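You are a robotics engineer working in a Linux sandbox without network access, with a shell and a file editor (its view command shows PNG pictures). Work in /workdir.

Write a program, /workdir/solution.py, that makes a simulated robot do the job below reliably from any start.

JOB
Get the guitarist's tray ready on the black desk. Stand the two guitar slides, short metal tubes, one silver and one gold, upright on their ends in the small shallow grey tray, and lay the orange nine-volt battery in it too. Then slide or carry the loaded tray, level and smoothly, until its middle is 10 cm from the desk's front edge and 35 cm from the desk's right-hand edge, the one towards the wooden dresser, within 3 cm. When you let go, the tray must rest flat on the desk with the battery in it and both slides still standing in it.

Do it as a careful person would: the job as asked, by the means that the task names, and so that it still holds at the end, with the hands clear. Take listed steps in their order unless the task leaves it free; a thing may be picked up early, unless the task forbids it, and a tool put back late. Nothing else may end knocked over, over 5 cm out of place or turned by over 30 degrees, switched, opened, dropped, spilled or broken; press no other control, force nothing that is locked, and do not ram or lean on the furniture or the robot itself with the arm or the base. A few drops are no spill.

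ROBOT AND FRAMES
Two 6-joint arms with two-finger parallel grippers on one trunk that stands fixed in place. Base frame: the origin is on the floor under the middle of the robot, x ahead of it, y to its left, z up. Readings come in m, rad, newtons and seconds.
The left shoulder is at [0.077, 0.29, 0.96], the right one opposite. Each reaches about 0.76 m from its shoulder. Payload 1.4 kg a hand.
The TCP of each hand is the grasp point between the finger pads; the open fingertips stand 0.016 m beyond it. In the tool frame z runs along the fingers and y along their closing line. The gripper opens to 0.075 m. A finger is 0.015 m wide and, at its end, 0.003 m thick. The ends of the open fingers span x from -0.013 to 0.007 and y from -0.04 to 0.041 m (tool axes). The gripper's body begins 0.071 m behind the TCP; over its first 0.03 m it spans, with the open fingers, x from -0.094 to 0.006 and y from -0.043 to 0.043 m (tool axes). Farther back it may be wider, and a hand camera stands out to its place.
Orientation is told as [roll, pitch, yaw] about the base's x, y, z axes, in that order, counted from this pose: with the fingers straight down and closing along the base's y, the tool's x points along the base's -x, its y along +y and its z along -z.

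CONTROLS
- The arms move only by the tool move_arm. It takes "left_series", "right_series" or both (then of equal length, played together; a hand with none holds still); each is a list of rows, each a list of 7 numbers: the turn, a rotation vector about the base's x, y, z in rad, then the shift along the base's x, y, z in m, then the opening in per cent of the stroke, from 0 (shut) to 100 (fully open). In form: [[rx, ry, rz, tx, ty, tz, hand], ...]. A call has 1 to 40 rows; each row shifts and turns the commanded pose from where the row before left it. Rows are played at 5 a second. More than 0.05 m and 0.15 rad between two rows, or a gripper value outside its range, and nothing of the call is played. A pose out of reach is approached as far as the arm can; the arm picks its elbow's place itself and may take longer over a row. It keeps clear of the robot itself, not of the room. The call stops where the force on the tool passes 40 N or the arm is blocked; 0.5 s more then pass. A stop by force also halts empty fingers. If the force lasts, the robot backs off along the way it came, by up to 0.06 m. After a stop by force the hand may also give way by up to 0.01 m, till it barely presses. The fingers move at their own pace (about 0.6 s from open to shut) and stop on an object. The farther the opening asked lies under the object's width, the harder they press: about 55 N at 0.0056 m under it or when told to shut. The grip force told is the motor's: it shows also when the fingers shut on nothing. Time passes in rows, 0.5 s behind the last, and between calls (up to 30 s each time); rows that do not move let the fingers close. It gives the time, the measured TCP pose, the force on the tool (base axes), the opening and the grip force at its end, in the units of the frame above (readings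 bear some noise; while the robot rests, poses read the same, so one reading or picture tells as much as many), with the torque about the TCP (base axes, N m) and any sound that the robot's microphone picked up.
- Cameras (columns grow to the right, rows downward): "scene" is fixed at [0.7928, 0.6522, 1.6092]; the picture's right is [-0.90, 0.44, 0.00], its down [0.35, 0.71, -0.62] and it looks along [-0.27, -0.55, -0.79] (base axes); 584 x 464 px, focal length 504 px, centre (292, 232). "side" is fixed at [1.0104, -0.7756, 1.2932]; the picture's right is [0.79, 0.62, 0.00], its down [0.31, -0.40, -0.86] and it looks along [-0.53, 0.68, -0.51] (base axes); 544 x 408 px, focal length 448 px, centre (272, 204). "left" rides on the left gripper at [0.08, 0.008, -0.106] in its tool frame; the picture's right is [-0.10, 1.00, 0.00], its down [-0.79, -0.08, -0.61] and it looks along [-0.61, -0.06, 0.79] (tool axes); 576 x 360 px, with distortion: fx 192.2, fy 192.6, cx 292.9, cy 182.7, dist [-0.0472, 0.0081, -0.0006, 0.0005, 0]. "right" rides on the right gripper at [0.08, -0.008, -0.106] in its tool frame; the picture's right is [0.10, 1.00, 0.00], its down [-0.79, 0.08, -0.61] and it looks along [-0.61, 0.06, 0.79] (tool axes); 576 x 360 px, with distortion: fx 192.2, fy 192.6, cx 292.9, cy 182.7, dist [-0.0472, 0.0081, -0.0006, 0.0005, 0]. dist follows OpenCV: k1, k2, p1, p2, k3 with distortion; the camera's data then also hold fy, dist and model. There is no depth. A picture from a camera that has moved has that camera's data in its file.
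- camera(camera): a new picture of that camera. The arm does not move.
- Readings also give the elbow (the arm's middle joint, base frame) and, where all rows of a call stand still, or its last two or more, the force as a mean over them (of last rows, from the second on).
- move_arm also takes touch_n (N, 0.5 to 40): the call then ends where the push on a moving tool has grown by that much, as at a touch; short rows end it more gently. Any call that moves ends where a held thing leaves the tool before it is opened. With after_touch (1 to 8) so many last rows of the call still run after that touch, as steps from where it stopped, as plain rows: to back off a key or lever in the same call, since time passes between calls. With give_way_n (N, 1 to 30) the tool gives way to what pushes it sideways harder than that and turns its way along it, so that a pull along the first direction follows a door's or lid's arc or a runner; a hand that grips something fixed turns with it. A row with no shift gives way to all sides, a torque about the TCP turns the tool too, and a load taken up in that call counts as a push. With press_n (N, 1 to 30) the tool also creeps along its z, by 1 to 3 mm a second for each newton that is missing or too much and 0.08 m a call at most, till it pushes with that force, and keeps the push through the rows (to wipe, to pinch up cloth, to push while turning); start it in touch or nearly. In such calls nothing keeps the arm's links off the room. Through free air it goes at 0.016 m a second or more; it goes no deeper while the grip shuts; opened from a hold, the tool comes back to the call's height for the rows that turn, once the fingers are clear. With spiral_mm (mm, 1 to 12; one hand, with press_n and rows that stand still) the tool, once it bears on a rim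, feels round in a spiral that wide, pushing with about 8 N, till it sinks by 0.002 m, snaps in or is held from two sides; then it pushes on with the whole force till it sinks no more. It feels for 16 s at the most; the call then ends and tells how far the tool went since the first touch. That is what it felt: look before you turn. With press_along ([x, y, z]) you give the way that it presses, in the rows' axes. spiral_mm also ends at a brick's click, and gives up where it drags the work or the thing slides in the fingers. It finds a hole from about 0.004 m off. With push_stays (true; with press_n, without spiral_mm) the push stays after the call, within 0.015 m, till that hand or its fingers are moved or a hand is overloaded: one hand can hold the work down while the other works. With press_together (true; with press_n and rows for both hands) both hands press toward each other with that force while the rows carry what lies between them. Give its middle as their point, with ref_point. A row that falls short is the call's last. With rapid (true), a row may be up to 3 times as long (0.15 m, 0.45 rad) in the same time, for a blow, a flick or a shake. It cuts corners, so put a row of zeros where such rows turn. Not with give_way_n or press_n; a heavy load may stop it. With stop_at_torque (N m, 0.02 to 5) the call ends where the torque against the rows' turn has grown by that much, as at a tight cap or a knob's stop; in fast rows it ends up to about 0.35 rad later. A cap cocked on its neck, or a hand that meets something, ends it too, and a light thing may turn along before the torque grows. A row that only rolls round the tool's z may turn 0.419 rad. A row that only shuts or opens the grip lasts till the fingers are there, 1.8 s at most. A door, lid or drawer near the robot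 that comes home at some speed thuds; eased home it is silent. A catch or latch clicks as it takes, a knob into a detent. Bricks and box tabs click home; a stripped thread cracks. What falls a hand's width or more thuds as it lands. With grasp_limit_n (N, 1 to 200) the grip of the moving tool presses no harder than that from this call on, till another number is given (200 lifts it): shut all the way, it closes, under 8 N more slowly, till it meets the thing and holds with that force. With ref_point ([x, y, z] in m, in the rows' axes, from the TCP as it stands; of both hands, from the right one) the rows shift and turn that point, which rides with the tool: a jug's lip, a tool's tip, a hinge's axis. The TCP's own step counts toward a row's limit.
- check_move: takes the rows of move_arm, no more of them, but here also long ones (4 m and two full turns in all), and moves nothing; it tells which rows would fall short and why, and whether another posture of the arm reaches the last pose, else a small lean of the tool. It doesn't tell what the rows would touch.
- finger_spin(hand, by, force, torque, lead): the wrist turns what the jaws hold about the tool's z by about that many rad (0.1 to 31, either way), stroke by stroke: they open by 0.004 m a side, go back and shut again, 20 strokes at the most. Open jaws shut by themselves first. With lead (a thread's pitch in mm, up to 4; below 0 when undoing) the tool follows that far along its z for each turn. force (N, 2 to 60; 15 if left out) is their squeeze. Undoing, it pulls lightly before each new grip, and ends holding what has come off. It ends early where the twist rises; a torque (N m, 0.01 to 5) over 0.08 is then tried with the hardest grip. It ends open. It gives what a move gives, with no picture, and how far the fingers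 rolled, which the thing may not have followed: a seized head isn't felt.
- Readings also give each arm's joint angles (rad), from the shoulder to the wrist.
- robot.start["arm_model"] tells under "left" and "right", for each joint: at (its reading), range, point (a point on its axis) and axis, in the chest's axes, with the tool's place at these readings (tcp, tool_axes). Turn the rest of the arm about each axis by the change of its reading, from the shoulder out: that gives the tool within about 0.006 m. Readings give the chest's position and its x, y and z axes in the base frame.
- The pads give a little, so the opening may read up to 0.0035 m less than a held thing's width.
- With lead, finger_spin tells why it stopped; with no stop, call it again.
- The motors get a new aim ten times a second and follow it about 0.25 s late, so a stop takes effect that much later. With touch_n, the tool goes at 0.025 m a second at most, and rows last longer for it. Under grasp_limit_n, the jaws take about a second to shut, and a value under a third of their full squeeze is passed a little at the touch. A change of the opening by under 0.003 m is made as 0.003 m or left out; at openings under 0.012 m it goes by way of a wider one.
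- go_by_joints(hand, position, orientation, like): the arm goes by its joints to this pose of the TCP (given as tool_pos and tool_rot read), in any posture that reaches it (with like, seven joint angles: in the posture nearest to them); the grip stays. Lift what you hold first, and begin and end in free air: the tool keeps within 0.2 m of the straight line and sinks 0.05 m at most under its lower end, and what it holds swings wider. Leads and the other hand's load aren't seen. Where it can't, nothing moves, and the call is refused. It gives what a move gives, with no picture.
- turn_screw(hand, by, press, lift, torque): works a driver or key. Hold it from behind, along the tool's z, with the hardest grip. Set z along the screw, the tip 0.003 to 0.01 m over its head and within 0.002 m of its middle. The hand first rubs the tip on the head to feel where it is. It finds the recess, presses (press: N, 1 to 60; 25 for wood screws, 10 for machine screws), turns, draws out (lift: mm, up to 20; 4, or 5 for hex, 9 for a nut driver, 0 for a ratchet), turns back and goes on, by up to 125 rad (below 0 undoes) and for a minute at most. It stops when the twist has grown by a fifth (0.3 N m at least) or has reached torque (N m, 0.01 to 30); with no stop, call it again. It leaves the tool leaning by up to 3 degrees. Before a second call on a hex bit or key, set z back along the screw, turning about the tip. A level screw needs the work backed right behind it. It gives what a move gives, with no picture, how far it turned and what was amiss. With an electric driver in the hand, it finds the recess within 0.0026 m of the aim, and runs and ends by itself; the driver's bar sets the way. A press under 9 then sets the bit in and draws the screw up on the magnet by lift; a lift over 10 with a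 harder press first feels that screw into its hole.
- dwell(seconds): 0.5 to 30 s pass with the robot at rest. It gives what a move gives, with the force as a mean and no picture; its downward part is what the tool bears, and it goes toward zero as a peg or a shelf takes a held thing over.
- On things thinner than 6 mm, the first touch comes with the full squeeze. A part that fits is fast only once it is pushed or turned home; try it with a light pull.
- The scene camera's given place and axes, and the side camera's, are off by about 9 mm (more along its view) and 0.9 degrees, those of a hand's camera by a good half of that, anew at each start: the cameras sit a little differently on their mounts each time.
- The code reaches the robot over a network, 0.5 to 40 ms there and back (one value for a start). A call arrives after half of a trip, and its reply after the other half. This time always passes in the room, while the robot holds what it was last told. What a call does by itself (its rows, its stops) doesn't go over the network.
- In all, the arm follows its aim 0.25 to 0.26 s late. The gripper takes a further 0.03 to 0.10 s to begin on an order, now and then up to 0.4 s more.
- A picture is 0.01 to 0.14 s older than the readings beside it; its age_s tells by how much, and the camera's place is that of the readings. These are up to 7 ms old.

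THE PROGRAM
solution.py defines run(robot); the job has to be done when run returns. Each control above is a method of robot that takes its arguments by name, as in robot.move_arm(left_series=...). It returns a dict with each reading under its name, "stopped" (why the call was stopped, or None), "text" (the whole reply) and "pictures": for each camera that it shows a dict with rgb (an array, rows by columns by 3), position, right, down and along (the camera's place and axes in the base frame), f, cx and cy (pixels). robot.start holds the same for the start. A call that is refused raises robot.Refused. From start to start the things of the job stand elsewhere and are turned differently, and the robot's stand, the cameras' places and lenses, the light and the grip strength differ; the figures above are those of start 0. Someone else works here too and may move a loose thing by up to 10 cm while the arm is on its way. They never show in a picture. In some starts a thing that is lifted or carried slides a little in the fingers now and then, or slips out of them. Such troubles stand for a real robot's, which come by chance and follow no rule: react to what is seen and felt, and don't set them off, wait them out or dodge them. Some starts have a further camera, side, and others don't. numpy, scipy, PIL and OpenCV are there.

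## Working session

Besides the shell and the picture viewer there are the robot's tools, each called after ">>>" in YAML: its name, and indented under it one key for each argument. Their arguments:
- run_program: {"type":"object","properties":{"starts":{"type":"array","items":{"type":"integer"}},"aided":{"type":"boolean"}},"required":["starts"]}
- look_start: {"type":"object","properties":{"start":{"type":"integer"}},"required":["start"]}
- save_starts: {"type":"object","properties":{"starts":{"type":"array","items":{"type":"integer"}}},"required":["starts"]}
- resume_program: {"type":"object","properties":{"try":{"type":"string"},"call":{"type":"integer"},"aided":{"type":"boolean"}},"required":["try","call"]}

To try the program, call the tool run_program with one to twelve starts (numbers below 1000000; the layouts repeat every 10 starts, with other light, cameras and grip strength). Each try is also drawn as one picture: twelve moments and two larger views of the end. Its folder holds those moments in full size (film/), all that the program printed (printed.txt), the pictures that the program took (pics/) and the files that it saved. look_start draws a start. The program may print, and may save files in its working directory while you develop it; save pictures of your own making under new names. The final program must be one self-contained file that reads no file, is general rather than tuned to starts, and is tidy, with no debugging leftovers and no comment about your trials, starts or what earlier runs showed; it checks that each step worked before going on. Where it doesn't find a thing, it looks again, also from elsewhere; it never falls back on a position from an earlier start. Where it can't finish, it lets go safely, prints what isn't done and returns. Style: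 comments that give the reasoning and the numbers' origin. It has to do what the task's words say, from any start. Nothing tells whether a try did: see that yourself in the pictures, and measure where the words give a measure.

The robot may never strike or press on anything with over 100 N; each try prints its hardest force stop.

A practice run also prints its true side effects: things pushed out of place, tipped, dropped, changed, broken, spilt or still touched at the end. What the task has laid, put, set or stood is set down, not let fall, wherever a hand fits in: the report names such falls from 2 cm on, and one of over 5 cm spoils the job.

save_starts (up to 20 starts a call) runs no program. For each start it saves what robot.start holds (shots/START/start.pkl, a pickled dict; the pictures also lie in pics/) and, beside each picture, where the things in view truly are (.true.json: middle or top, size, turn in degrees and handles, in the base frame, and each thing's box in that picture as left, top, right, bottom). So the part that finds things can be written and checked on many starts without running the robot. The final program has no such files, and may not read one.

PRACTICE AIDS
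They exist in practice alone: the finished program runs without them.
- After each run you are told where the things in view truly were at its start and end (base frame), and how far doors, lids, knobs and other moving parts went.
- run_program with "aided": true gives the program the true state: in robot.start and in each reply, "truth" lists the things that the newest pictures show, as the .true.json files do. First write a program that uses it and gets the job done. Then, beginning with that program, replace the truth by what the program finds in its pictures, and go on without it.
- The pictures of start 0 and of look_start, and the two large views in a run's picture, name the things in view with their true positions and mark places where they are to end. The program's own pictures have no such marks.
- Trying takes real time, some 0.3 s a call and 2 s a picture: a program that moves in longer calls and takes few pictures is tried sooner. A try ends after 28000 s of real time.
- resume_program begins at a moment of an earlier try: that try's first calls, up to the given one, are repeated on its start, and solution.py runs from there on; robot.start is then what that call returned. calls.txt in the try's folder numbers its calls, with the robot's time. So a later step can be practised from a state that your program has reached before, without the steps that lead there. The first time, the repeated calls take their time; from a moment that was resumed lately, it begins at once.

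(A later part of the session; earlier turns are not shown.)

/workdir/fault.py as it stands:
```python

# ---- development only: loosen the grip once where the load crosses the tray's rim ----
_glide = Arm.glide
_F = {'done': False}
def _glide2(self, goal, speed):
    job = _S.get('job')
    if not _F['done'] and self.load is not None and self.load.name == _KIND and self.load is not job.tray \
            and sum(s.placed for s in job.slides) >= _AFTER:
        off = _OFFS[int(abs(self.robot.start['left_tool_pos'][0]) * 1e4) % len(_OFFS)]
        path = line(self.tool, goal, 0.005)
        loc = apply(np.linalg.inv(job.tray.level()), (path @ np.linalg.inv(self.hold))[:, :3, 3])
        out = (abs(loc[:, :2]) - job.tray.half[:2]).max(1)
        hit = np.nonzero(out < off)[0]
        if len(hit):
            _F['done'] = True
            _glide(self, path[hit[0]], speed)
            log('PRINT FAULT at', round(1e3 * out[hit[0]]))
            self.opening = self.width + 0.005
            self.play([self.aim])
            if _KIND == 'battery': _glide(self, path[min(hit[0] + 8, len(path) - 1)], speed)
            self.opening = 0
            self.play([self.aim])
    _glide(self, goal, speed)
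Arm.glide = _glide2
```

```bash
cd /workdir && python3 ev.py 014 | sed 's/stopped in row [0-9]* (left hand): //g; s/; the comma[a-z ]*//g' | cut -c1-420; awk '/FAULT/{f=1} f' runs/014_start113/dev.txt | grep -v 'see slide' | cut -c1-130 | head -48; echo;  awk '/FAULT/{f=1} f' runs/014_start123/dev.txt | grep -v 'see slide'| cut -c1-130 | head -32
```

```text
014_start112 229 100 moved battery [-15. -79.   0.] tilt 0; 145 held battery dz -0 tilt 12 z 0.796 w 25.3; 147 held battery dz -1 tilt 12 z 0.827 w 25.3; 149 held battery dz 0 tilt 12 z 0.841 w 25.3; 151 held battery dz 0 tilt 12 z 0.838 w 25.3; 153 held battery dz 1 tilt 12 z 0.839 w 25.3; 155 held battery dz 0 tilt 12 z 0.839 w 25.3; 157 held battery dz 1 tilt 12 z 0.803 w 25.3; 159 held battery dz -1 tilt 12 z 0.7
014_start113 252 147 moved r slide [-6.  7.  6.] tilt 2; 147 moved ll tray [-7.  7.  8.] tilt 2; 147 moved r slide [-6.  7.  8.] tilt 2; 148 moved r slide [ 7. -4. 10.] tilt 1; 148 moved ll tray [ 8. -3.  9.] tilt 1; 148 moved r slide [ 7. -3.  8.] tilt 1; 150 moved r slide [-52. 220.  -9.] tilt 3; 150 moved ll tray [-53. 220.  -8.] tilt 3; 150 moved r slide [-52. 219.  -7.] tilt 3; 151 moved r slide [ 2. -1.  5.] ti
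014_start123 277 120 moved battery [ -2. -11.  -4.] tilt 23; [118 174s] > FAULT at -6; [122 179s] > the battery has slipped from the fingers; [174 265s] > the tray is not to be seen; [208 316s] > the tray is not to be seen; [242 367s] > the tray is not to be seen; [276 419s] > the tray is not to be seen; [277 421s] > Not done: a battery is not seen in the tray.
014_start133 141 [110 166s] > FAULT at -13; [114 171s] > the battery has slipped from the fingers
[118 173s] PRINT FAULT at 5
[122 178s] PRINT the battery has slipped from the fingers
[126 184s] see tray(555 -10 760|90) err(0 -5 -7) tilt 0 1.01 0.68
[126 184s] see battery(553 43 788|-19) err(4 -29 20) tilt 0 0.32 0.95
[126 184s] find battery(549 70 762|-0) err(0 -2 -6) tilt 0 True 1.20 1
[126 184s] transfer battery direct -0.6 pick 1.0 put 5.4 left
[129 191s] see tray(555 -4 762|90) err(-0 1 -5) tilt 0 0.98 0.73
[129 191s] see battery(550 73 763|0) err(1 1 -5) tilt 0 1.42 0.93
[129 191s] close_in 3.8
[133 194s] see tray(554 -4 764|90) err(-1 1 -3) tilt 0 1.01 0.61
[133 194s] see battery(549 72 764|1) err(-0 -0 -4) tilt 0 1.36 0.93
[133 194s] close_in 0.7
[135 196s] see tray(556 -6 763|90) err(1 -1 -4) tilt 0 0.97 0.50
[135 196s] see battery(551 72 763|1) err(2 -0 -5) tilt 0 1.40 0.92
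[135 196s] close_in 2.9
[140 200s] see tray(555 -5 764|90) err(-0 -0 -3) tilt 0 0.99 0.57
[140 200s] see battery(550 71 763|0) err(1 -1 -5) tilt 0 1.41 0.86
[140 200s] close_in 3.6
[145 204s] see tray(555 -8 762|89) err(0 -3 -5) tilt 0 1.00 0.50
[145 204s] see battery(549 71 763|0) err(0 -1 -5) tilt 0 1.39 1.00
[145 204s] close_in 3.3
[146 209s] grip battery(549 71 763|0) err(0 -1 -6) tilt 0 width 28.3
[149 212s] held 1.27 0.55 [-2.   1.8 -2.3] 1.27
[149 212s] see battery(551 72 783|0) err(2 -2 -4) tilt 1
[149 212s] see tray(555 -8 762|89) err(-1 -7 -22) tilt 1 0.59 0.56
[149 212s] find tray(555 -8 762|89) err(-1 -7 -22) tilt 1 False 0.74 1
[152 220s] held 0.97 0.54 [ 0.5 -0.1 -0.8] 0.97
[152 220s] see battery(504 293 779|-0) err(4 0 -5) tilt 2
[154 223s] lower [1.4 0.3 1. ]
[156 225s] lowered [-1.6  0.3  0.8]
[161 231s] see battery(508 290 764|-1) err(2 -1 -4) tilt 0 1.18 1.00
[164 237s] see tray(555 -8 762|89) err(42 -223 -5) tilt 0 0.17 0.88
[164 237s] find tray(555 -8 762|89) err(42 -223 -5) tilt 0 False 0.72 1
[166 240s] find tray?(555 -8 762|89) err(42 -223 -5) tilt 0 False 0.72 1
[168 244s] find tray(513 219 760|88) err(0 4 -7) tilt 0 True 0.78 1
[171 250s] see tray(514 214 763|90) err(1 -1 -4) tilt 0 0.98 0.72
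[171 250s] see battery(509 289 764|-0) err(3 -2 -4) tilt 0 1.12 0.70
[171 250s] transfer battery direct 4.6 pick 4.6 put 7.2 left
[175 262s] see tray(513 215 766|90) err(-0 0 -1) tilt 0 1.04 0.51
[175 262s] see battery(508 290 766|-0) err(2 -1 -2) tilt 0 1.29 0.65
[175 262s] close_in 3.5
[179 265s] see tray(513 215 766|90) err(-0 0 -1) tilt 0 0.93 0.51
[179 265s] see battery(509 289 766|-1) err(3 -2 -2) tilt 0 1.32 0.65
[179 265s] close_in 1.8
[181 267s] see tray(512 213 765|89) err(-1 -2 -2) tilt 0 0.90 0.45
[181 267s] find slide(496 194 786|-37) err(-0 -3 -3) tilt 0 False 0.80 1
[181 267s] see battery(508 287 766|-2) err(2 -4 -2) tilt 0 1.18 0.62
[181 267s] close_in 1.9

[118 174s] PRINT FAULT at -6
[122 179s] PRINT the battery has slipped from the fingers
[126 184s] see tray(556 -6 762|90) err(1 -1 -5) tilt 0 1.03 0.71
[126 184s] see battery(550 35 766|-12) err(7 -6 -12) tilt 22 0.86 0.95
[126 184s] pinch [('left', 1, -1000.3), ('left', 0.7, -9.3), ('left', 0.4, -7.1), ('right', 1, 5.8), ('right', 0.7, 2.8), ('right'
[130 195s] see tray(562 -8 759|89) err(7 -3 -8) tilt 0 1.00 0.57
[130 195s] close_in 7.4
[132 196s] see tray(562 -8 759|89) err(7 -3 -8) tilt 0 0.97 0.60
[132 196s] close_in 1.6
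[134 198s] see tray(560 -7 761|89) err(5 -2 -6) tilt 0 0.74 0.53
[134 198s] close_in 2.5
[135 200s] grip tray(560 -7 761|89) err(5 -1 -6) tilt 0 width 2.1
[136 208s] dragged width 2.1
[141 214s] see tray(557 -234 761|90) err(5 -4 -6) tilt 0 0.72 0.69
[141 214s] find tray(557 -234 761|90) err(5 -4 -6) tilt 0 False 0.87 1
[141 214s] see battery(551 -193 765|-12) err(11 -9 -13) tilt 22 0.44 0.80
[141 214s] find battery(552 -216 762|18) err(12 -32 -16) tilt 22 True 0.89 1
[143 218s] see battery(552 -216 762|18) err(12 -32 -16) tilt 22 0.36 0.81
[143 218s] find battery(552 -216 762|18) err(12 -32 -16) tilt 22 False 0.80 1
[145 220s] find battery?(552 -216 762|18) err(12 -32 -16) tilt 22 False 0.80 1
[147 223s] find battery(547 -193 764|168) err(7 -9 -14) tilt 22 True 0.88 1
[153 233s] see battery(547 -193 764|168) err(7 -9 -14) tilt 22 0.51 0.69
[153 233s] find battery(547 -193 764|168) err(7 -9 -14) tilt 22 False 0.80 1
[174 265s] PRINT the tray is not to be seen
[177 270s] see battery(544 -185 766|169) err(4 -1 -12) tilt 22 0.76 0.81
[179 272s] see battery(544 -185 766|169) err(4 -1 -12) tilt 22 0.69 0.72
[179 272s] find battery(544 -185 766|169) err(4 -1 -12) tilt 22 False 0.84 1
[187 285s] see battery(548 -178 766|179) err(8 6 -12) tilt 22 0.72 0.69
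[208 316s] PRINT the tray is not to be seen
[211 321s] see battery(548 -178 766|179) err(8 6 -12) tilt 22 0.68 0.85
[211 321s] find battery(548 -178 766|179) err(8 6 -12) tilt 22 False 0.83 1
[213 324s] see battery(548 -178 766|179) err(8 6 -12) tilt 22 0.56 0.89
```

View /workdir/runs/014_start113/film.png

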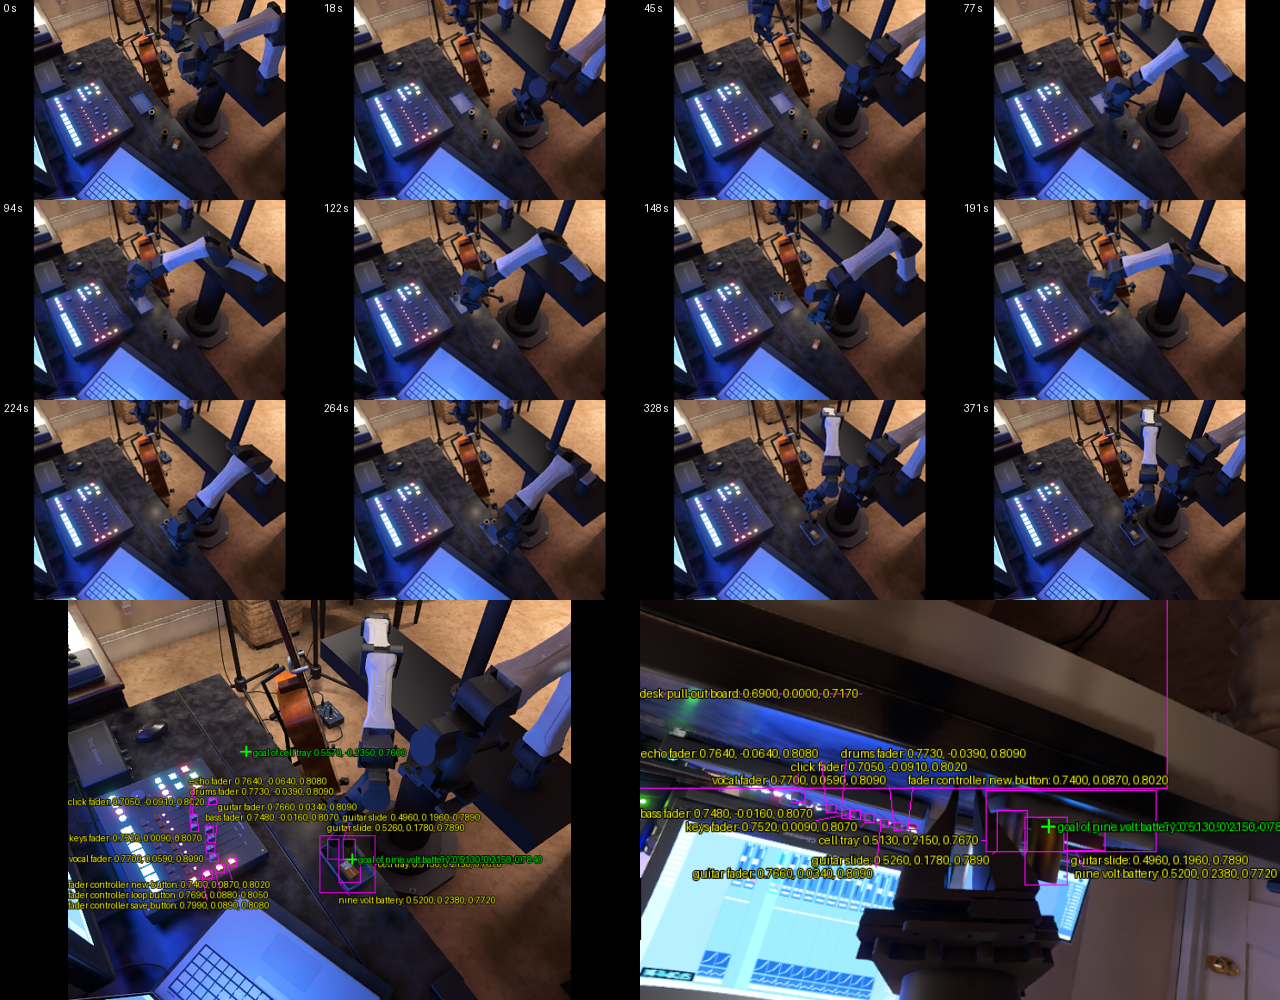

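```bash
cd /workdir && ls && wc -l parts/*.py && cat build.sh fbuild.sh
```

```text
__pycache__
ba.py
ba2.py
build.sh
devlog.py
ed.py
ev.py
exp3.py
exp4.py
fault.py
fbuild.sh
fing.py
fing2.py
geo.py
gt.py
gt2.py
gt3.py
gt4.py
gt5.py
kin.py
lag.py
mont.py
parts
parts_v1
parts_v2
pics
plot.py
runs
shots
show.py
show2.py
slips.py
solution.py
start0
t1.py
t10.py
t11.py
t12.py
t13.py
t14.py
t15.py
t16.py
t17.py
t17b.py
t18.py
t19.py
t2.py
t20.py
t20b.py
t21.py
t22.py
t23.py
t3.py
t4.py
t5.py
t6.py
t7.py
t8.py
t9.py
tm.py
tm2.py
tmp
tr.py
tv.py
tv_old.py
viz.py
   92 parts/a_base.py
  119 parts/b_view.py
   80 parts/c_calib.py
  165 parts/d_arm.py
  237 parts/e_things.py
  201 parts/f_plan.py
  378 parts/g_job.py
 1272 total
#!/bin/bash
# dev build: parts + devlog ; "final": strips log( lines
cd /workdir
if [ "$1" = final ]; then cat parts/*.py | grep -v '^\s*log(' > solution.py; else cat parts/*.py devlog.py > solution.py; fi
python3 -m py_compile solution.py && wc -l solution.py
#!/bin/bash
# ./fbuild.sh battery "[0.008,-0.008]" 0
cd /workdir; ./build.sh; echo "_KIND, _OFFS, _AFTER = '$1', $2, $3" >> solution.py; cat fault.py >> solution.py
```

```bash
cd /workdir && cat parts/a_base.py parts/b_view.py parts/c_calib.py
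```

```text
from functools import cached_property

import cv2
import numpy as np
from scipy.ndimage import maximum_filter
from scipy.optimize import least_squares
from scipy.spatial.transform import Rotation

UP = np.array([0.0, 0.0, 1.0])
STROKE = 0.075                     # the gripper's full opening


class Trouble(Exception):
    """A step did not work; the message says what."""


class Changed(Trouble):
    """A picture shows that things no longer stand as they did when the step was planned."""


# ---------------------------------------------------------------- poses (4 x 4)

def pose(position=(0, 0, 0), rotation=np.eye(3)):
    """One pose, or a stack of them where the arguments are stacks."""
    position, rotation = np.asarray(position, float), np.asarray(rotation)
    out = np.zeros(np.broadcast_shapes(position.shape[:-1], rotation.shape[:-2]) + (4, 4))
    out[..., :3, :3], out[..., :3, 3], out[..., 3, 3] = rotation, position, 1
    return out


def frame(position, axes):
    """A pose from its x, y and z axes, which may be rounded."""
    return pose(position, Rotation.from_matrix(np.transpose(axes)).as_matrix())


def turn(rotvec):
    return Rotation.from_rotvec(rotvec).as_matrix()


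def turn_z(angle):
    return turn(np.multiply.outer(angle, UP))


def rotvec_between(start, end):
    return Rotation.from_matrix(end[:3, :3] @ start[:3, :3].T).as_rotvec()


def apply(poses, points):
    return points @ np.swapaxes(poses[..., :3, :3], -1, -2) + poses[..., None, :3, 3]


def shifted(frame, by):
    return pose(frame[..., :3, 3] + by, frame[..., :3, :3])


def apart(a, b):
    return np.linalg.norm((a - b)[:3, 3])


def unit(v):
    return v / (np.linalg.norm(v, axis=-1, keepdims=True) + 1e-12)


def heading(frame):
    return np.arctan2(frame[1, 0], frame[0, 0])


def wrap(angle, period=2 * np.pi):
    return (angle + period / 2) % period - period / 2


FINGERS_DOWN = np.diag([-1.0, 1.0, -1.0])


def leaning(yaw, lean):
    """Tool axes with a level closing line and the fingers leaning out towards yaw."""
    return turn_z(yaw) @ turn(np.multiply.outer(lean, [0, -1, 0])) @ FINGERS_DOWN


def climb(score, start, spread, tries=250, rounds=10):
    """Maximise a vectorised score by the cross-entropy method: (best argument, its score)."""
    rng = np.random.default_rng(0)
    best, cover = np.array(start, float), np.diag(np.square(spread))
    for _ in range(rounds):
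        batch = rng.multivariate_normal(best, cover, tries)
        batch[0] = best
        values = score(batch)
        order = np.argsort(-values)[:tries // 10]
        best, cover = batch[order[0]], 0.7 * np.cov(batch[order].T) + 0.15 * cover
    return best, values[order[0]]


# ---------------------------------------------------------------- pictures

def edge_field(channels):
    """Edge direction (as a doubled angle) times edge strength over its surroundings.

    Dividing by the local strength plus the picture's grain makes a dark tube on the dark
    desk count like a bright one, whatever the camera's gain.
    """
    smooth = cv2.GaussianBlur(channels, (0, 0), 0.7)
    gx, gy = cv2.Sobel(smooth, -1, 1, 0), cv2.Sobel(smooth, -1, 0, 1)
    size = np.sqrt((gx * gx + gy * gy).sum(2))
    scale = size * (cv2.GaussianBlur(size, (0, 0), 2.5) + np.median(size)) + 1e-6
    return np.dstack([(gx * gx - gy * gy).sum(2) / scale, (2 * gx * gy).sum(2) / scale])


def sample(image, pixels):
    flat = pixels.reshape(-1, pixels.shape[-2], 2).astype(np.float32)
    parts = [cv2.remap(image, flat[i:i + 30000], None, cv2.INTER_LINEAR)
             for i in range(0, len(flat), 30000)]      # remap takes under 32767 rows
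    return np.concatenate(parts).reshape(pixels.shape[:-1] + image.shape[2:])


class View:
    """A hand camera's picture with the arm's readings at that moment."""

    def __init__(self, arm, picture):
        self.arm, self.joints, self.width = arm, arm.joints, arm.width
        self.matrix = np.array([[picture["f"], 0, picture["cx"]],
                                [0, picture.get("fy", picture["f"]), picture["cy"]], [0, 0, 1]])
        self.dist = np.array(picture.get("dist", np.zeros(5)), float)
        # The square root evens out the grain between dark and bright parts.
        self.colour = np.sqrt(picture["rgb"].astype(np.float32) + 4)
        self.edges = edge_field(self.colour)
        self.soft_edges = cv2.GaussianBlur(self.edges, (0, 0), 1.5)

    @cached_property
    def free(self):
        """1 where the picture shows the room, 0 where the gripper hides it."""
        mask = np.ones(self.edges.shape[:2], np.float32)
        for part in gripper_blocks(self.width):
            pixels = self.project(part, self.arm.mount)
            cv2.fillConvexPoly(mask, cv2.convexHull(pixels.round().astype(np.int32)), 0)
        mask[[0, -1]] = mask[:, [0, -1]] = 0
        return cv2.erode(mask, np.ones((5, 5)))

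    @cached_property
    def tool(self):
        return self.arm.true_pose(self.joints)

    @cached_property
    def camera(self):
        return self.tool @ self.arm.mount

    def steepness(self, point):
        """At how many degrees the camera looks down on the point."""
        return np.degrees(np.arcsin(unit(self.camera[:3, 3] - point)[2]))

    def project(self, points, camera=None):
        camera = self.camera if camera is None else camera
        local = ((points - camera[:3, 3]) @ camera[:3, :3]).astype(np.float32)
        depth = np.maximum(local[..., 2], 1e-3)
        x, y = local[..., 0] / depth, local[..., 1] / depth
        r = np.minimum(x * x + y * y, 5)        # the lens model folds back far outside the picture
        k1, k2, p1, p2, k3 = self.dist.tolist()
        gain = 1 + r * (k1 + r * (k2 + r * k3))
        (fx, _, cx), (_, fy, cy), _ = self.matrix.tolist()
        return np.stack([fx * (x * gain + 2 * p1 * x * y + p2 * (r + 2 * x * x)) + cx,
                         fy * (y * gain + p1 * (r + 2 * y * y) + 2 * p2 * x * y) + cy], -1)

    def rays(self, pixels):
        """Unit rays through these pixels, in the camera's axes."""
        flat = cv2.undistortPointsIter(np.array(pixels, float).reshape(-1, 1, 2), self.matrix,
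                                       self.dist, None, None, (cv2.TERM_CRITERIA_COUNT, 20, 0))
        return unit(np.c_[flat[:, 0], np.ones(len(flat))])

    def edge_support(self, poses, outline, edges, camera=None):
        """For each pose and outline point: how well an edge runs along it."""
        points, tangents = outline
        pixels = self.project(apply(poses, points), camera)
        along = unit(self.project(apply(poses, points + 0.001 * tangents), camera) - pixels)
        field = sample(edges, pixels)
        u, v = along[..., 0], along[..., 1]
        return (v * v - u * u) * field[..., 0] - 2 * u * v * field[..., 1]


# ---------------------------------------------------------------- outlines

def outline_of(curves):
    """Polylines as (points, unit tangents), one for each segment."""
    return (np.concatenate([(c[1:] + c[:-1]) / 2 for c in curves]),
            np.concatenate([unit(c[1:] - c[:-1]) for c in curves]))


def arc(radius, z, middle, half_angle, count):
    angles = middle + np.linspace(-half_angle, half_angle, count + 1)
    return np.c_[radius * np.cos(angles), radius * np.sin(angles), np.full(count + 1, z)]


def finger_outline(width):
    """The three long edges of each finger in the tool frame, traced from the hand camera."""
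    inner = [(0.007, 0, 0.0085), (0.007, 0.003, -0.0455)]
    back = [(-0.0088, 0, 0.0105), (-0.043, 0.0025, -0.0265)]
    outer_tip = [(0.007, 0.0039, 0.0095), (0.007, 0.0057, -0.0055)]
    outer = [(0.007, 0.0057, -0.0055), (0.007, 0.0207, -0.0455)]
    return outline_of([(np.linspace(*ends, count) + [0, width / 2, 0]) * [1, side, 1]
                       for side in (-1, 1)
                       for ends, count in ((inner, 16), (back, 14), (outer_tip, 6), (outer, 16))])


def gripper_blocks(width):
    """Corner points of convex blocks that cover the fingers and the body (tool frame)."""
    finger = np.array([(0.009, 0, 0.018), (-0.010, 0, 0.018), (0.009, 0.005, 0.018),
                       (0.009, 0.030, -0.060), (0.009, 0, -0.075), (-0.090, 0, -0.060),
                       (-0.090, 0.010, -0.075)]) + [0, width / 2, 0]
    body = np.array([(x, y, z) for x in (-0.09, 0.009) for y in (-0.052, 0.052)
                     for z in (-0.052, -0.11)])
    return finger, finger * [1, -1, 1], body


# ---------------------------------------------------------------- calibration

def fit_mount(arm, views):
    """Find where the camera sits relative to the fingers.

    The fingers keep their place in the picture while the room moves, so in the mean of the
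    views' edge fields only they remain.
    """
    edges = np.mean([view.edges for view in views], 0)
    outline = finger_outline(views[0].width)

    def score(shifts, field):
        return views[0].edge_support(pose(-shifts), outline, field, arm.mount).mean(-1)

    blurred = cv2.GaussianBlur(edges, (0, 0), 2)
    shift, _ = climb(lambda s: score(s, blurred), np.zeros(3), [0.007] * 3, 3000, 5)
    shift, support = climb(lambda s: score(s, edges), shift, [0.002] * 3, 600)
    arm.mount = shifted(arm.mount, shift)
    return support


def matched_rays(views):
    """Rays to the same spots of the room from pairs of views: (view, view, rays, rays)."""
    sift, found = cv2.SIFT_create(1000, contrastThreshold=0.015), []
    for view in views:
        grey = cv2.normalize(view.colour.mean(2), None, 0, 255, cv2.NORM_MINMAX, cv2.CV_8U)
        spots, looks = sift.detectAndCompute(grey, cv2.erode(view.free, np.ones((9, 9))).astype(np.uint8))
        found.append((view.rays([s.pt for s in spots]), np.sqrt(looks / looks.sum(1, keepdims=True))))
    pairs = []
    for i, (rays_i, looks_i) in enumerate(found):
        for j, (rays_j, looks_j) in enumerate(found[:i]):
            index = np.array([(a.queryIdx, a.trainIdx)
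                              for a, b in cv2.BFMatcher().knnMatch(looks_i, looks_j, 2)
                              if a.distance < 0.8 * b.distance])
            if len(index) >= 15:
                pairs.append((i, j, rays_i[index[:, 0]], rays_j[index[:, 1]]))
    return pairs


def fit_joints(arm, views):
    """Find the joints' offsets and the camera's small turn on its mount.

    Two rays to one spot must lie in a plane with the line between the two cameras. The
    offsets are those for which the matched rays of all pairs of views do.
    """
    pairs, mount = matched_rays(views), arm.mount
    # Expected sizes (rad): the wrist's three joints carry most of the stated 2 to 6 degrees.
    expected = np.array([0.01, 0.01, 0.01, 0.06, 0.06, 0.06, 0.008, 0.008, 0.008])
    first = np.concatenate([np.full(len(a), i) for i, _, a, _ in pairs])
    second = np.concatenate([np.full(len(a), j) for _, j, a, _ in pairs])
    rays = [np.concatenate([pair[k] for pair in pairs]) for k in (2, 3)]

    def misses(x):
        """How far each match is from its plane, in pixels."""
        arm.offsets, arm.mount = x[:6], pose(rotation=turn(x[6:])) @ mount
        cameras = np.array([arm.true_pose(view.joints) @ arm.mount for view in views])
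        a, b = (np.einsum("nij,nj->ni", cameras[k, :3, :3], r) for k, r in zip((first, second), rays))
        base = unit(cameras[first, :3, 3] - cameras[second, :3, 3])
        across = np.cross(base, a), np.cross(base, b)
        scale = np.sqrt(sum((c * c).sum(1) for c in across))
        return views[0].matrix[0, 0] * (across[0] * b).sum(1) / scale

    x = np.zeros(9)
    for tolerance in (8, 4, 2, 1, 0.6, 0.6):       # px; false matches lose their weight step by step
        weight = 1 / (1 + (misses(x) / tolerance) ** 2) / tolerance
        # The matches of a view share its errors, so they count far less than their number.
        x = least_squares(lambda x: np.r_[0.3 * weight * misses(x), x / expected], x,
                          x_scale=expected, max_nfev=4).x
    return (np.abs(misses(x)) < 1).sum()



def calibrate(arm, views):
    mount = arm.mount
    fingers, matches = fit_mount(arm, views), fit_joints(arm, views)
    log("calib", arm.side, "%.2f" % fingers, matches, np.degrees(arm.offsets).round(1))
    # Sound views give the fingers a support of 1 or more, and over 500 matches that agree.
    if fingers < 0.7 or matches < 150:
        arm.mount, arm.offsets = mount, np.zeros(6)
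        raise Trouble(f"the {arm.side} camera's pictures do not fit together")
```

```bash
cd /workdir && cat parts/d_arm.py parts/e_things.py
```

```text
# ---------------------------------------------------------------- the arms

# How far each joint gives under the hand's weight, in rad for each metre of its lever.
GIVE = np.array([0, 0.017, -0.02, 0.15, 0.22, 0])
# Friction keeps each joint this far (rad) behind its aim on its way down and on its way up.
LAG = np.array([[-0.003, -0.017, -0.010, -0.006, -0.005, -0.004],
                [0.003, 0.012, 0.004, 0.004, 0.005, 0.004]])
ROW_TIME = 0.2


class Arm:
    """One arm. `read` is the TCP's pose as the motors tell it, `tool` where it truly is."""

    def __init__(self, robot, side):
        self.robot, self.side, self.sign = robot, side, 1 if side == "left" else -1
        model, chest = robot.start["arm_model"][side], np.array(robot.start["chest position"])
        real = [i for i, axis in enumerate(model["axis"]) if np.any(axis)]
        self.home, self.limits, self.points, self.axes = (
            np.array(model[key], float)[real] for key in ("at", "range", "point", "axis"))
        self.points, self.axes = self.points + chest, unit(self.axes)
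        self.home_tool = frame(model["tcp"] + chest, model["tool_axes"])
        self.offsets = np.zeros(6)
        self.take(robot.start)
        self.aim, self.opening = self.read, STROKE
        self.load, self.held_width = None, 0
        self.hold = None                 # the tool's pose in the load's frame
        self.ground = None               # the desk's height as this arm has lately seen it
        picture = robot.start["pictures"][side]
        self.mount = np.linalg.inv(self.read) @ frame(
            picture["position"], [picture[key] for key in ("right", "down", "along")])

    def take(self, reply):
        """Keep the readings of a reply."""
        axes = Rotation.from_euler("xyz", reply[self.side + "_tool_rot"]).as_matrix() @ FINGERS_DOWN
        self.read = pose(reply[self.side + "_tool_pos"], axes)
        self.joints = self.solve([self.read])[0][0]      # steadier than the angles that are told
        self.width = reply[self.side + "_width"]

    def links(self, joints):
        """How each link has moved from its place in the arm's model."""
        out = [np.eye(4)]
        for rotation, point in zip(turn(self.axes * (joints - self.home)[:, None]), self.points):
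            out.append(out[-1] @ pose(point - rotation @ point, rotation))
        return np.array(out[1:])

    def tool_at(self, joints):
        return self.links(joints)[-1] @ self.home_tool

    def sag(self, joints):
        links = self.links(joints)
        weight = apply(links[-1] @ self.home_tool, np.array([[-0.04, 0, -0.12]]))    # the gripper's middle
        levers = np.cross(weight - apply(links, self.points[:, None])[:, 0], -UP)
        return GIVE * np.einsum("ni,nij,nj->n", levers, links[:, :3, :3], self.axes)

    @property
    def drift(self):
        """The shift that the joints' offsets would give a hand pointing down, straight ahead.

        The readings put the fingertips right to some millimetres there, so it is taken off.
        """
        ahead = self.home * [0, 1, 1, 1, 1, 0]
        return (self.tool_at(ahead + self.offsets) - self.tool_at(ahead))[:3, 3]

    def true_pose(self, joints):
        return shifted(self.tool_at(joints + self.offsets + self.sag(joints)), -self.drift)

    @property
    def tool(self):
        return self.true_pose(self.joints)

    def solve(self, tools):
        """Joint angles for a stack of poses, and how far (m) the arm is from being stretched.

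        The first joint swings the arm's plane, the next three bend in it (points in the
        plane are complex numbers here) and the axes of the last two meet in the wrist.
        """
        def in_plane(points):
            return np.linalg.norm((points - self.points[0])[..., :2], axis=-1) + 1j * points[..., 2]

        wrist = self.points[5] + self.axes[5] * (self.axes[5] @ (self.points[4] - self.points[5]))
        upper, fore, hand = np.abs(np.diff(in_plane(np.array([*self.points[1:4], wrist]))))
        tools = np.concatenate([[self.home_tool], tools])
        wrists = apply(tools @ np.linalg.inv(self.home_tool), wrist[None])[:, 0]
        swing = np.arctan2(*(wrists - self.points[0]).T[1::-1])
        m = turn_z(-swing) @ tools[:, :3, :3] @ FINGERS_DOWN
        pitch = np.arctan2(m[:, 0, 2], m[:, 2, 2])
        chord = in_plane(wrists) + 1j * hand * np.exp(-1j * pitch) - in_plane(self.points[1])
        bend = np.arccos(np.clip((abs(chord) ** 2 - upper ** 2 - fore ** 2) / (2 * upper * fore), -1, 0.98))
        lift = -np.angle(chord * (upper + fore * np.exp(1j * bend)))
        angles = np.stack([swing * np.sign(self.axes[0, 2]), lift, bend, pitch - lift - bend,
                           -np.arcsin(m[:, 1, 2].clip(-1, 1)) * np.sign(self.axes[4, 0]),
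                           np.arctan2(m[:, 1, 0], m[:, 1, 1]) * np.sign(self.axes[5, 2])], 1)
        return self.home + angles[1:] - angles[0], upper + fore - abs(chord[1:])

    def reach(self, tools):
        """How much reach (m) is left at these true poses; a joint's limit counts 0.2 m a rad."""
        joints, slack = self.solve(shifted(tools, self.drift))
        joints = joints - self.offsets
        return np.minimum(slack, 0.2 * np.minimum(joints - self.limits[:, 0], self.limits[:, 1] - joints).min(1))

    def play(self, aims, **options):
        """Command these poses, one a row. Gives the reason if the call was stopped."""
        rows = [[*rotvec_between(a, b), *(b - a)[:3, 3], 100 * self.opening / STROKE]
                for a, b in zip([self.aim, *aims], aims)]
        reply = self.robot.move_arm(**{self.side + "_series": np.array(rows).tolist()}, **options)
        self.take(reply)
        self.aim = self.read if reply["stopped"] else aims[-1]
        return reply["stopped"]

    def glide(self, goal, speed):
        """Move the true TCP along a straight line, easing in and out, and allow for the lag."""
        path = line(self.tool, goal, speed)
        joints = self.solve(shifted(path, self.drift))[0]
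        joints -= [self.sag(q - self.offsets) for q in joints]
        joints += self.joints - joints[0]
        lag, aims = self.solve([self.aim])[0][0] - self.joints, []
        for before, after in zip(joints, joints[1:]):
            step = after - before
            missing = np.where(step > 0, LAG[1], LAG[0]) - lag
            # A joint that turns round needs its lag at once; a larger one fades slowly.
            lag = lag + missing * np.minimum(abs(step) / np.where(missing * step > 0, 0.005, 0.06), 1)
            aims.append(self.tool_at(np.clip(after + lag, *self.limits.T)))
        for first in range(0, len(aims), 40):
            stopped = self.play(aims[first:first + 40])
            if stopped:
                raise Trouble(f"the {self.side} arm was stopped: {stopped}")
            # Friction leaves a free hand up to 25 mm and 0.06 rad behind its aim.
            if span(self.aim, self.read) > 0.032:
                self.play(line(self.aim, shifted(self.read, 0.025 * unit((path[0] - goal)[:3, 3])), 0.1))
                raise Trouble(f"the {self.side} hand is held up by something")

    def go(self, goal, speed=0.1, within=np.inf, tries=4):
        """Glide to a true pose and correct till it is that near. Gives what is left to go."""
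        for _ in range(tries):
            self.glide(goal, speed)
            left = (goal - self.tool)[:3, 3]
            if np.linalg.norm(left) < within:
                break
        return left

    def set_opening(self, opening, **options):
        self.opening = float(np.clip(opening, 0, STROKE))
        self.play([self.aim], **options)

    def holds_load(self):
        """The pads give by up to 3.5 mm; fingers that are much closer than that are empty."""
        return self.load is not None and self.width > max(self.held_width - 0.006, 0.001)

    def look(self):
        return View(self, self.robot.camera(camera=self.side)["pictures"][self.side])


def span(start, goal):
    """The length of a move, with a turn of one rad as 0.35 m: so at 0.1 m/s rows keep their limits."""
    return max(apart(start, goal), 0.35 * np.linalg.norm(rotvec_between(start, goal)))


def line(start, goal, speed):
    """The poses of a straight move, one a row, from start to goal."""
    rows = int(span(start, goal) / speed / ROW_TIME) + 3
    share = (1 - np.cos(np.linspace(0, np.pi, rows)))[:, None] / 2
    return pose(start[:3, 3] + share * (goal - start)[:3, 3],
                turn(share * rotvec_between(start, goal)) @ start[:3, :3])


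# ---------------------------------------------------------------- the things

def solid_distance(beyond):
    """Signed distance to a solid, from how far a point lies beyond each pair of its faces."""
    deepest = np.maximum.reduce(beyond)
    return np.sqrt(sum(np.maximum(b, 0) ** 2 for b in beyond)) + np.minimum(deepest, 0)


def by_fingertips(height, yaw, lean):
    """A tool pose with the fingers' ends on the z axis and their lowest corner at this height."""
    return pose((height + 0.008 * np.cos(lean) + 0.007 * np.sin(lean)) * UP, leaning(yaw, lean)) @ pose(-0.008 * UP)


class Thing:
    """A loose thing. Its frame has the origin in its middle, z up and x along its length."""

    pose = np.eye(4)
    lost = True          # it is not at its pose
    seen = False         # a picture has shown it at its pose since it was last handled
    placed = False       # it was set down in the tray as planned, and not just anywhere
    passed_on = False    # one hand has set it down for the other

    @property
    def place(self):
        return self.pose[:3, 3]

    def distance(self, points, at=None):
        at = self.pose if at is None else at
        local = (points - at[..., None, :3, 3]) @ at[..., :3, :3]
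        return solid_distance(self.beyond(*np.abs(np.moveaxis(local, -1, 0))))

    def beyond(self, x, y, z):
        return [x - self.half[0], y - self.half[1], z - self.half[2]]

    def level(self, z=None):
        """Its pose without the tilt that a fit may have left, and at this height if given."""
        return pose([*self.place[:2], self.place[2] if z is None else z], turn_z(heading(self.pose)))

    @property
    def foot(self):
        """Points round its bottom edge."""
        points = self.outline(-UP)[0]
        return points[points[:, 2] < points[:, 2].min() + 0.001]


class Slide(Thing):
    name, half, bore = "slide", np.array([0.0125, 0.0125, 0.025]), 0.009
    yaws = [0]
    twins = np.radians(np.arange(-180, 180, 6))       # turned by these it looks the same

    def holds(self, lean):
        """Ways to hold it: (the tool's pose in its frame, its width between the fingers).

        Held above its middle it hangs straight, and the fingertips stay over the tray's rim.
        """
        return [(pose(0.005 * UP, leaning(0.0, lean)) @ pose(-0.004 * UP), 2 * self.half[0])]

    def beyond(self, x, y, z):
        return [np.hypot(x, y) - self.half[0], z - self.half[2]]

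    def outline(self, eye):
        """The edges that an eye at this place (in the thing's frame) sees."""
        radius, ends = self.half[0], (-self.half[2], self.half[2])
        facing = np.arctan2(eye[1], eye[0])
        seen = np.arccos(radius / max(np.hypot(*eye[:2]), 1.01 * radius))
        near = [arc(radius, z, facing, seen, 8) for z in ends]
        curves = [np.linspace(near[0][i], near[1][i], 11) for i in (0, -1)]
        for z, near_half in zip(ends, near):
            if eye[2] / z > 1.3:       # this end's face shows, with the bore in it
                curves += [arc(radius, z, facing, np.pi, 16), arc(self.bore, z, facing, np.pi, 14)]
            else:
                curves.append(near_half)
        return outline_of(curves)


class Battery(Thing):
    name, half = "battery", np.array([0.0222, 0.0128, 0.0083])
    yaws, twins = np.radians(np.arange(0, 180, 10)), np.array([0, np.pi])

    @property
    def foot(self):
        """The terminals stand 3.6 mm out of one end of the case, and it may be either."""
        return super().foot * [1 + 0.0036 / self.half[0], 1, 1]

    def holds(self, lean):
        """Across its width or its length, with the fingertips 4 mm above its underside."""
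        return [(by_fingertips(0.004 - self.half[2], yaw, lean), width)
                for yaw, width in ((0.0, 0.026), (np.pi / 2, 0.048))]

    def outline(self, eye):
        """The edges of the case that border on a face turned to the eye."""
        half, curves = self.half, []
        for axis in range(3):
            a, b = (axis + 1) % 3, (axis + 2) % 3
            for sign_a, sign_b in ((-1, -1), (-1, 1), (1, -1), (1, 1)):
                if sign_a * eye[a] > half[a] or sign_b * eye[b] > half[b]:
                    ends = np.tile(half, (2, 1))
                    ends[:, a] *= sign_a
                    ends[:, b] *= sign_b
                    ends[:, axis] = np.array([-1, 1]) * (half[axis] - 0.002)    # rounded corners
                    curves.append(np.linspace(*ends, int(half[axis] / 0.002)))
        return outline_of(curves)


class Tray(Thing):
    name, half, wall, floor = "tray", np.array([0.0625, 0.0375, 0.007]), 0.0026, 0.004
    yaws = np.radians(np.arange(0, 180, 5))
    pose = pose(rotation=turn_z(np.pi / 2))        # its x is kept running to the robot's left

    def covers(self, points):
        return (abs((points - self.place) @ self.pose[:3, :2]) < self.half[:2]).all(-1)

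    def rests_at(self, thing, place):
        """How high over the desk a thing's middle is if it rests at this place."""
        return thing.half[2] + self.floor * (thing is not self and self.covers(place))

    def beyond(self, x, y, z):
        """Of the walls alone."""
        from_wall = np.maximum(x - self.half[0], y - self.half[1]) + self.wall / 2
        return [np.abs(from_wall) - self.wall / 2, z - self.half[2]]

    def outline(self, eye):
        """Each wall's two rim edges, and its foot on the side that is turned to the eye."""
        half, curves = self.half, []
        for axis, sign in ((0, -1), (0, 1), (1, -1), (1, 1)):
            outside = sign * eye[axis] > half[axis]
            foot = (0, -half[2]) if outside else (self.wall, self.floor - half[2])
            rim = half[2] - 0.0004       # the rim's edges are rounded
            for inset, z in ((0.0004, rim), (self.wall - 0.0004, rim), foot):
                ends = np.full((2, 3), z)
                ends[:, axis] = sign * (half[axis] - inset)
                ends[:, 1 - axis] = np.array([-1, 1]) * (half[1 - axis] - 0.007)
                curves.append(np.linspace(*ends, 11))
        return outline_of(curves)


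# ---------------------------------------------------------------- finding things

CELL = 0.002
GRID = np.stack(np.meshgrid(np.arange(0.30, 0.76, CELL), np.arange(-0.85, 0.50, CELL)), -1)


def edge_map(views, height):
    """The views' edges laid on a level plane: only those at this height fall together."""
    points = np.dstack([GRID, np.full(GRID.shape[:2], height)])
    total, weights = 0, 0.3          # one far view alone does not count in full
    for view in views:
        pixels = view.project(points)
        # Beyond 0.25 m a pixel covers more than a cell.
        near = np.minimum(0.25 / np.linalg.norm(points - view.camera[:3, 3], axis=2), 1) ** 2
        weight = (cv2.erode(sample(view.free, pixels), np.ones((3, 3))) * near)[..., None]
        total, weights = total + weight * edge_field(sample(view.colour, pixels)), weights + weight
    return (total / weights).astype(np.float32)


def shape_matches(edges, outline, yaws):
    """For each cell of an edge map: how well a flat outline fits there, and at which yaw."""
    reach = int(np.linalg.norm(outline[0][:, :2], axis=1).max() / CELL) + 2
    scores = []
    for rotation in turn_z(np.array(yaws, float)):
        cells = ((outline[0] @ rotation.T)[:, :2] / CELL).round().astype(int) + reach
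        u, v, _ = (outline[1] @ rotation.T).T
        kernels = np.zeros((2, 2 * reach + 1, 2 * reach + 1), np.float32)
        for kernel, values in zip(kernels, (v * v - u * u, -2 * u * v)):
            np.add.at(kernel, (cells[:, 1], cells[:, 0]), values / len(cells))
        scores.append(sum(cv2.filter2D(edges[..., k], -1, kernels[k], borderType=cv2.BORDER_CONSTANT)
                          for k in (0, 1)))
    return np.max(scores, 0), np.array(yaws)[np.argmax(scores, 0)]


def candidates(thing, views, ground, allowed, count):
    """The poses on this ground at which the thing's top fits best, with their scores."""
    points, tangents = thing.outline(UP)
    top = points[:, 2] > thing.half[2] - 0.001
    edges = edge_map(views, ground + 2 * thing.half[2])
    score, yaw = shape_matches(edges, (points[top], tangents[top]), thing.yaws)
    score = score * allowed
    peaks = np.argsort(-(score * (score == maximum_filter(score, 7))).ravel())[:count]
    return [(pose([*GRID.reshape(-1, 2)[i], ground + thing.half[2]], turn_z(yaw.flat[i])), score.flat[i])
            for i in peaks]


def in_sight(thing, at, view, others):
    """The thing's outline at this pose, and for each point 1 if nothing hides it from the view."""
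    eye = view.camera[:3, 3]
    outline = thing.outline(apply(np.linalg.inv(at), eye[None])[0])
    points = apply(at, outline[0])
    rays = points + unit(eye - points) * np.arange(0.002, 0.09, 0.002)[:, None, None]
    clear = np.ones(len(points), bool)
    for other in others:
        clear &= other.distance(rays).min(0) > 0.0015       # its edges must not pass for the thing's
    return outline, clear * sample(view.free, view.project(points[None]))[0]


def fit(thing, views, guess, others, shift=(0.004, 0.004, 0.002), spin=(0, 0, 0.05)):
    """Lay the thing's outline on the views' edges: (pose, support, share of it in sight).

    shift (m) and spin (rad) tell how far off the guess may be, along and about the hand's
    heading, its closing line and the vertical.
    """
    axes = turn_z(heading(views[0].tool))
    shifts, spins = (axes * shift).T, (axes * spin).T * [1, 1, len(thing.yaws) > 1]

    def moved(x):
        return pose(guess[:3, 3] + x[..., :3] @ shifts, turn(x[..., 3:] @ spins) @ guess[:3, :3])

    x = np.zeros(6)
    for field, step, tries, rounds in (("soft_edges", 1, 1200, 4), ("edges", 0.4, 300, 8)):
        seen = [(view, *in_sight(thing, moved(x), view, others)) for view in views]
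        total = sum(weight.sum() for _, _, weight in seen) + 1e-6

        def support(batch):
            return sum(view.edge_support(moved(batch), outline, getattr(view, field)) @ weight
                       for view, outline, weight in seen) / total

        x, _ = climb(lambda batch: support(batch) - 0.01 * (batch ** 2).sum(1), x, [step] * 6, tries, rounds)
    return moved(x), support(x[None])[0], max(weight.mean() for _, _, weight in seen)


def desk_corner(views, height, limit):
    """The desk's front right corner: a frame with x away from the robot and y to the left.

    The corner lies nearer than limit and to its right. The board's underside
    and the apron show as more lines in front of the top edge, so the outline also asks
    for no such lines just behind it, nor beyond the corner (by tangents across them).
    """
    x, y, _ = np.eye(3)
    side = np.linspace(0.006, 0.16, 60)[:, None]
    front = np.linspace(0.006, 0.38, 70)[:, None]        # as far as the tray's goal
    points = np.concatenate([side * x, front * y, front[::2] * y + 0.008 * x, -front[:15] * y])
    tangents = np.repeat([x, y, x, x], [60, 70, 35, 15], axis=0)
    yaws = np.radians(np.arange(-12, 12.1, 0.5))
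    score, yaw = shape_matches(edge_map(views, height), (points, tangents), yaws)
    best = np.argmax(score * (GRID < limit[:2]).all(2))
    return pose([*GRID.reshape(-1, 2)[best], height], turn_z(yaw.flat[best])), score.flat[best]
```

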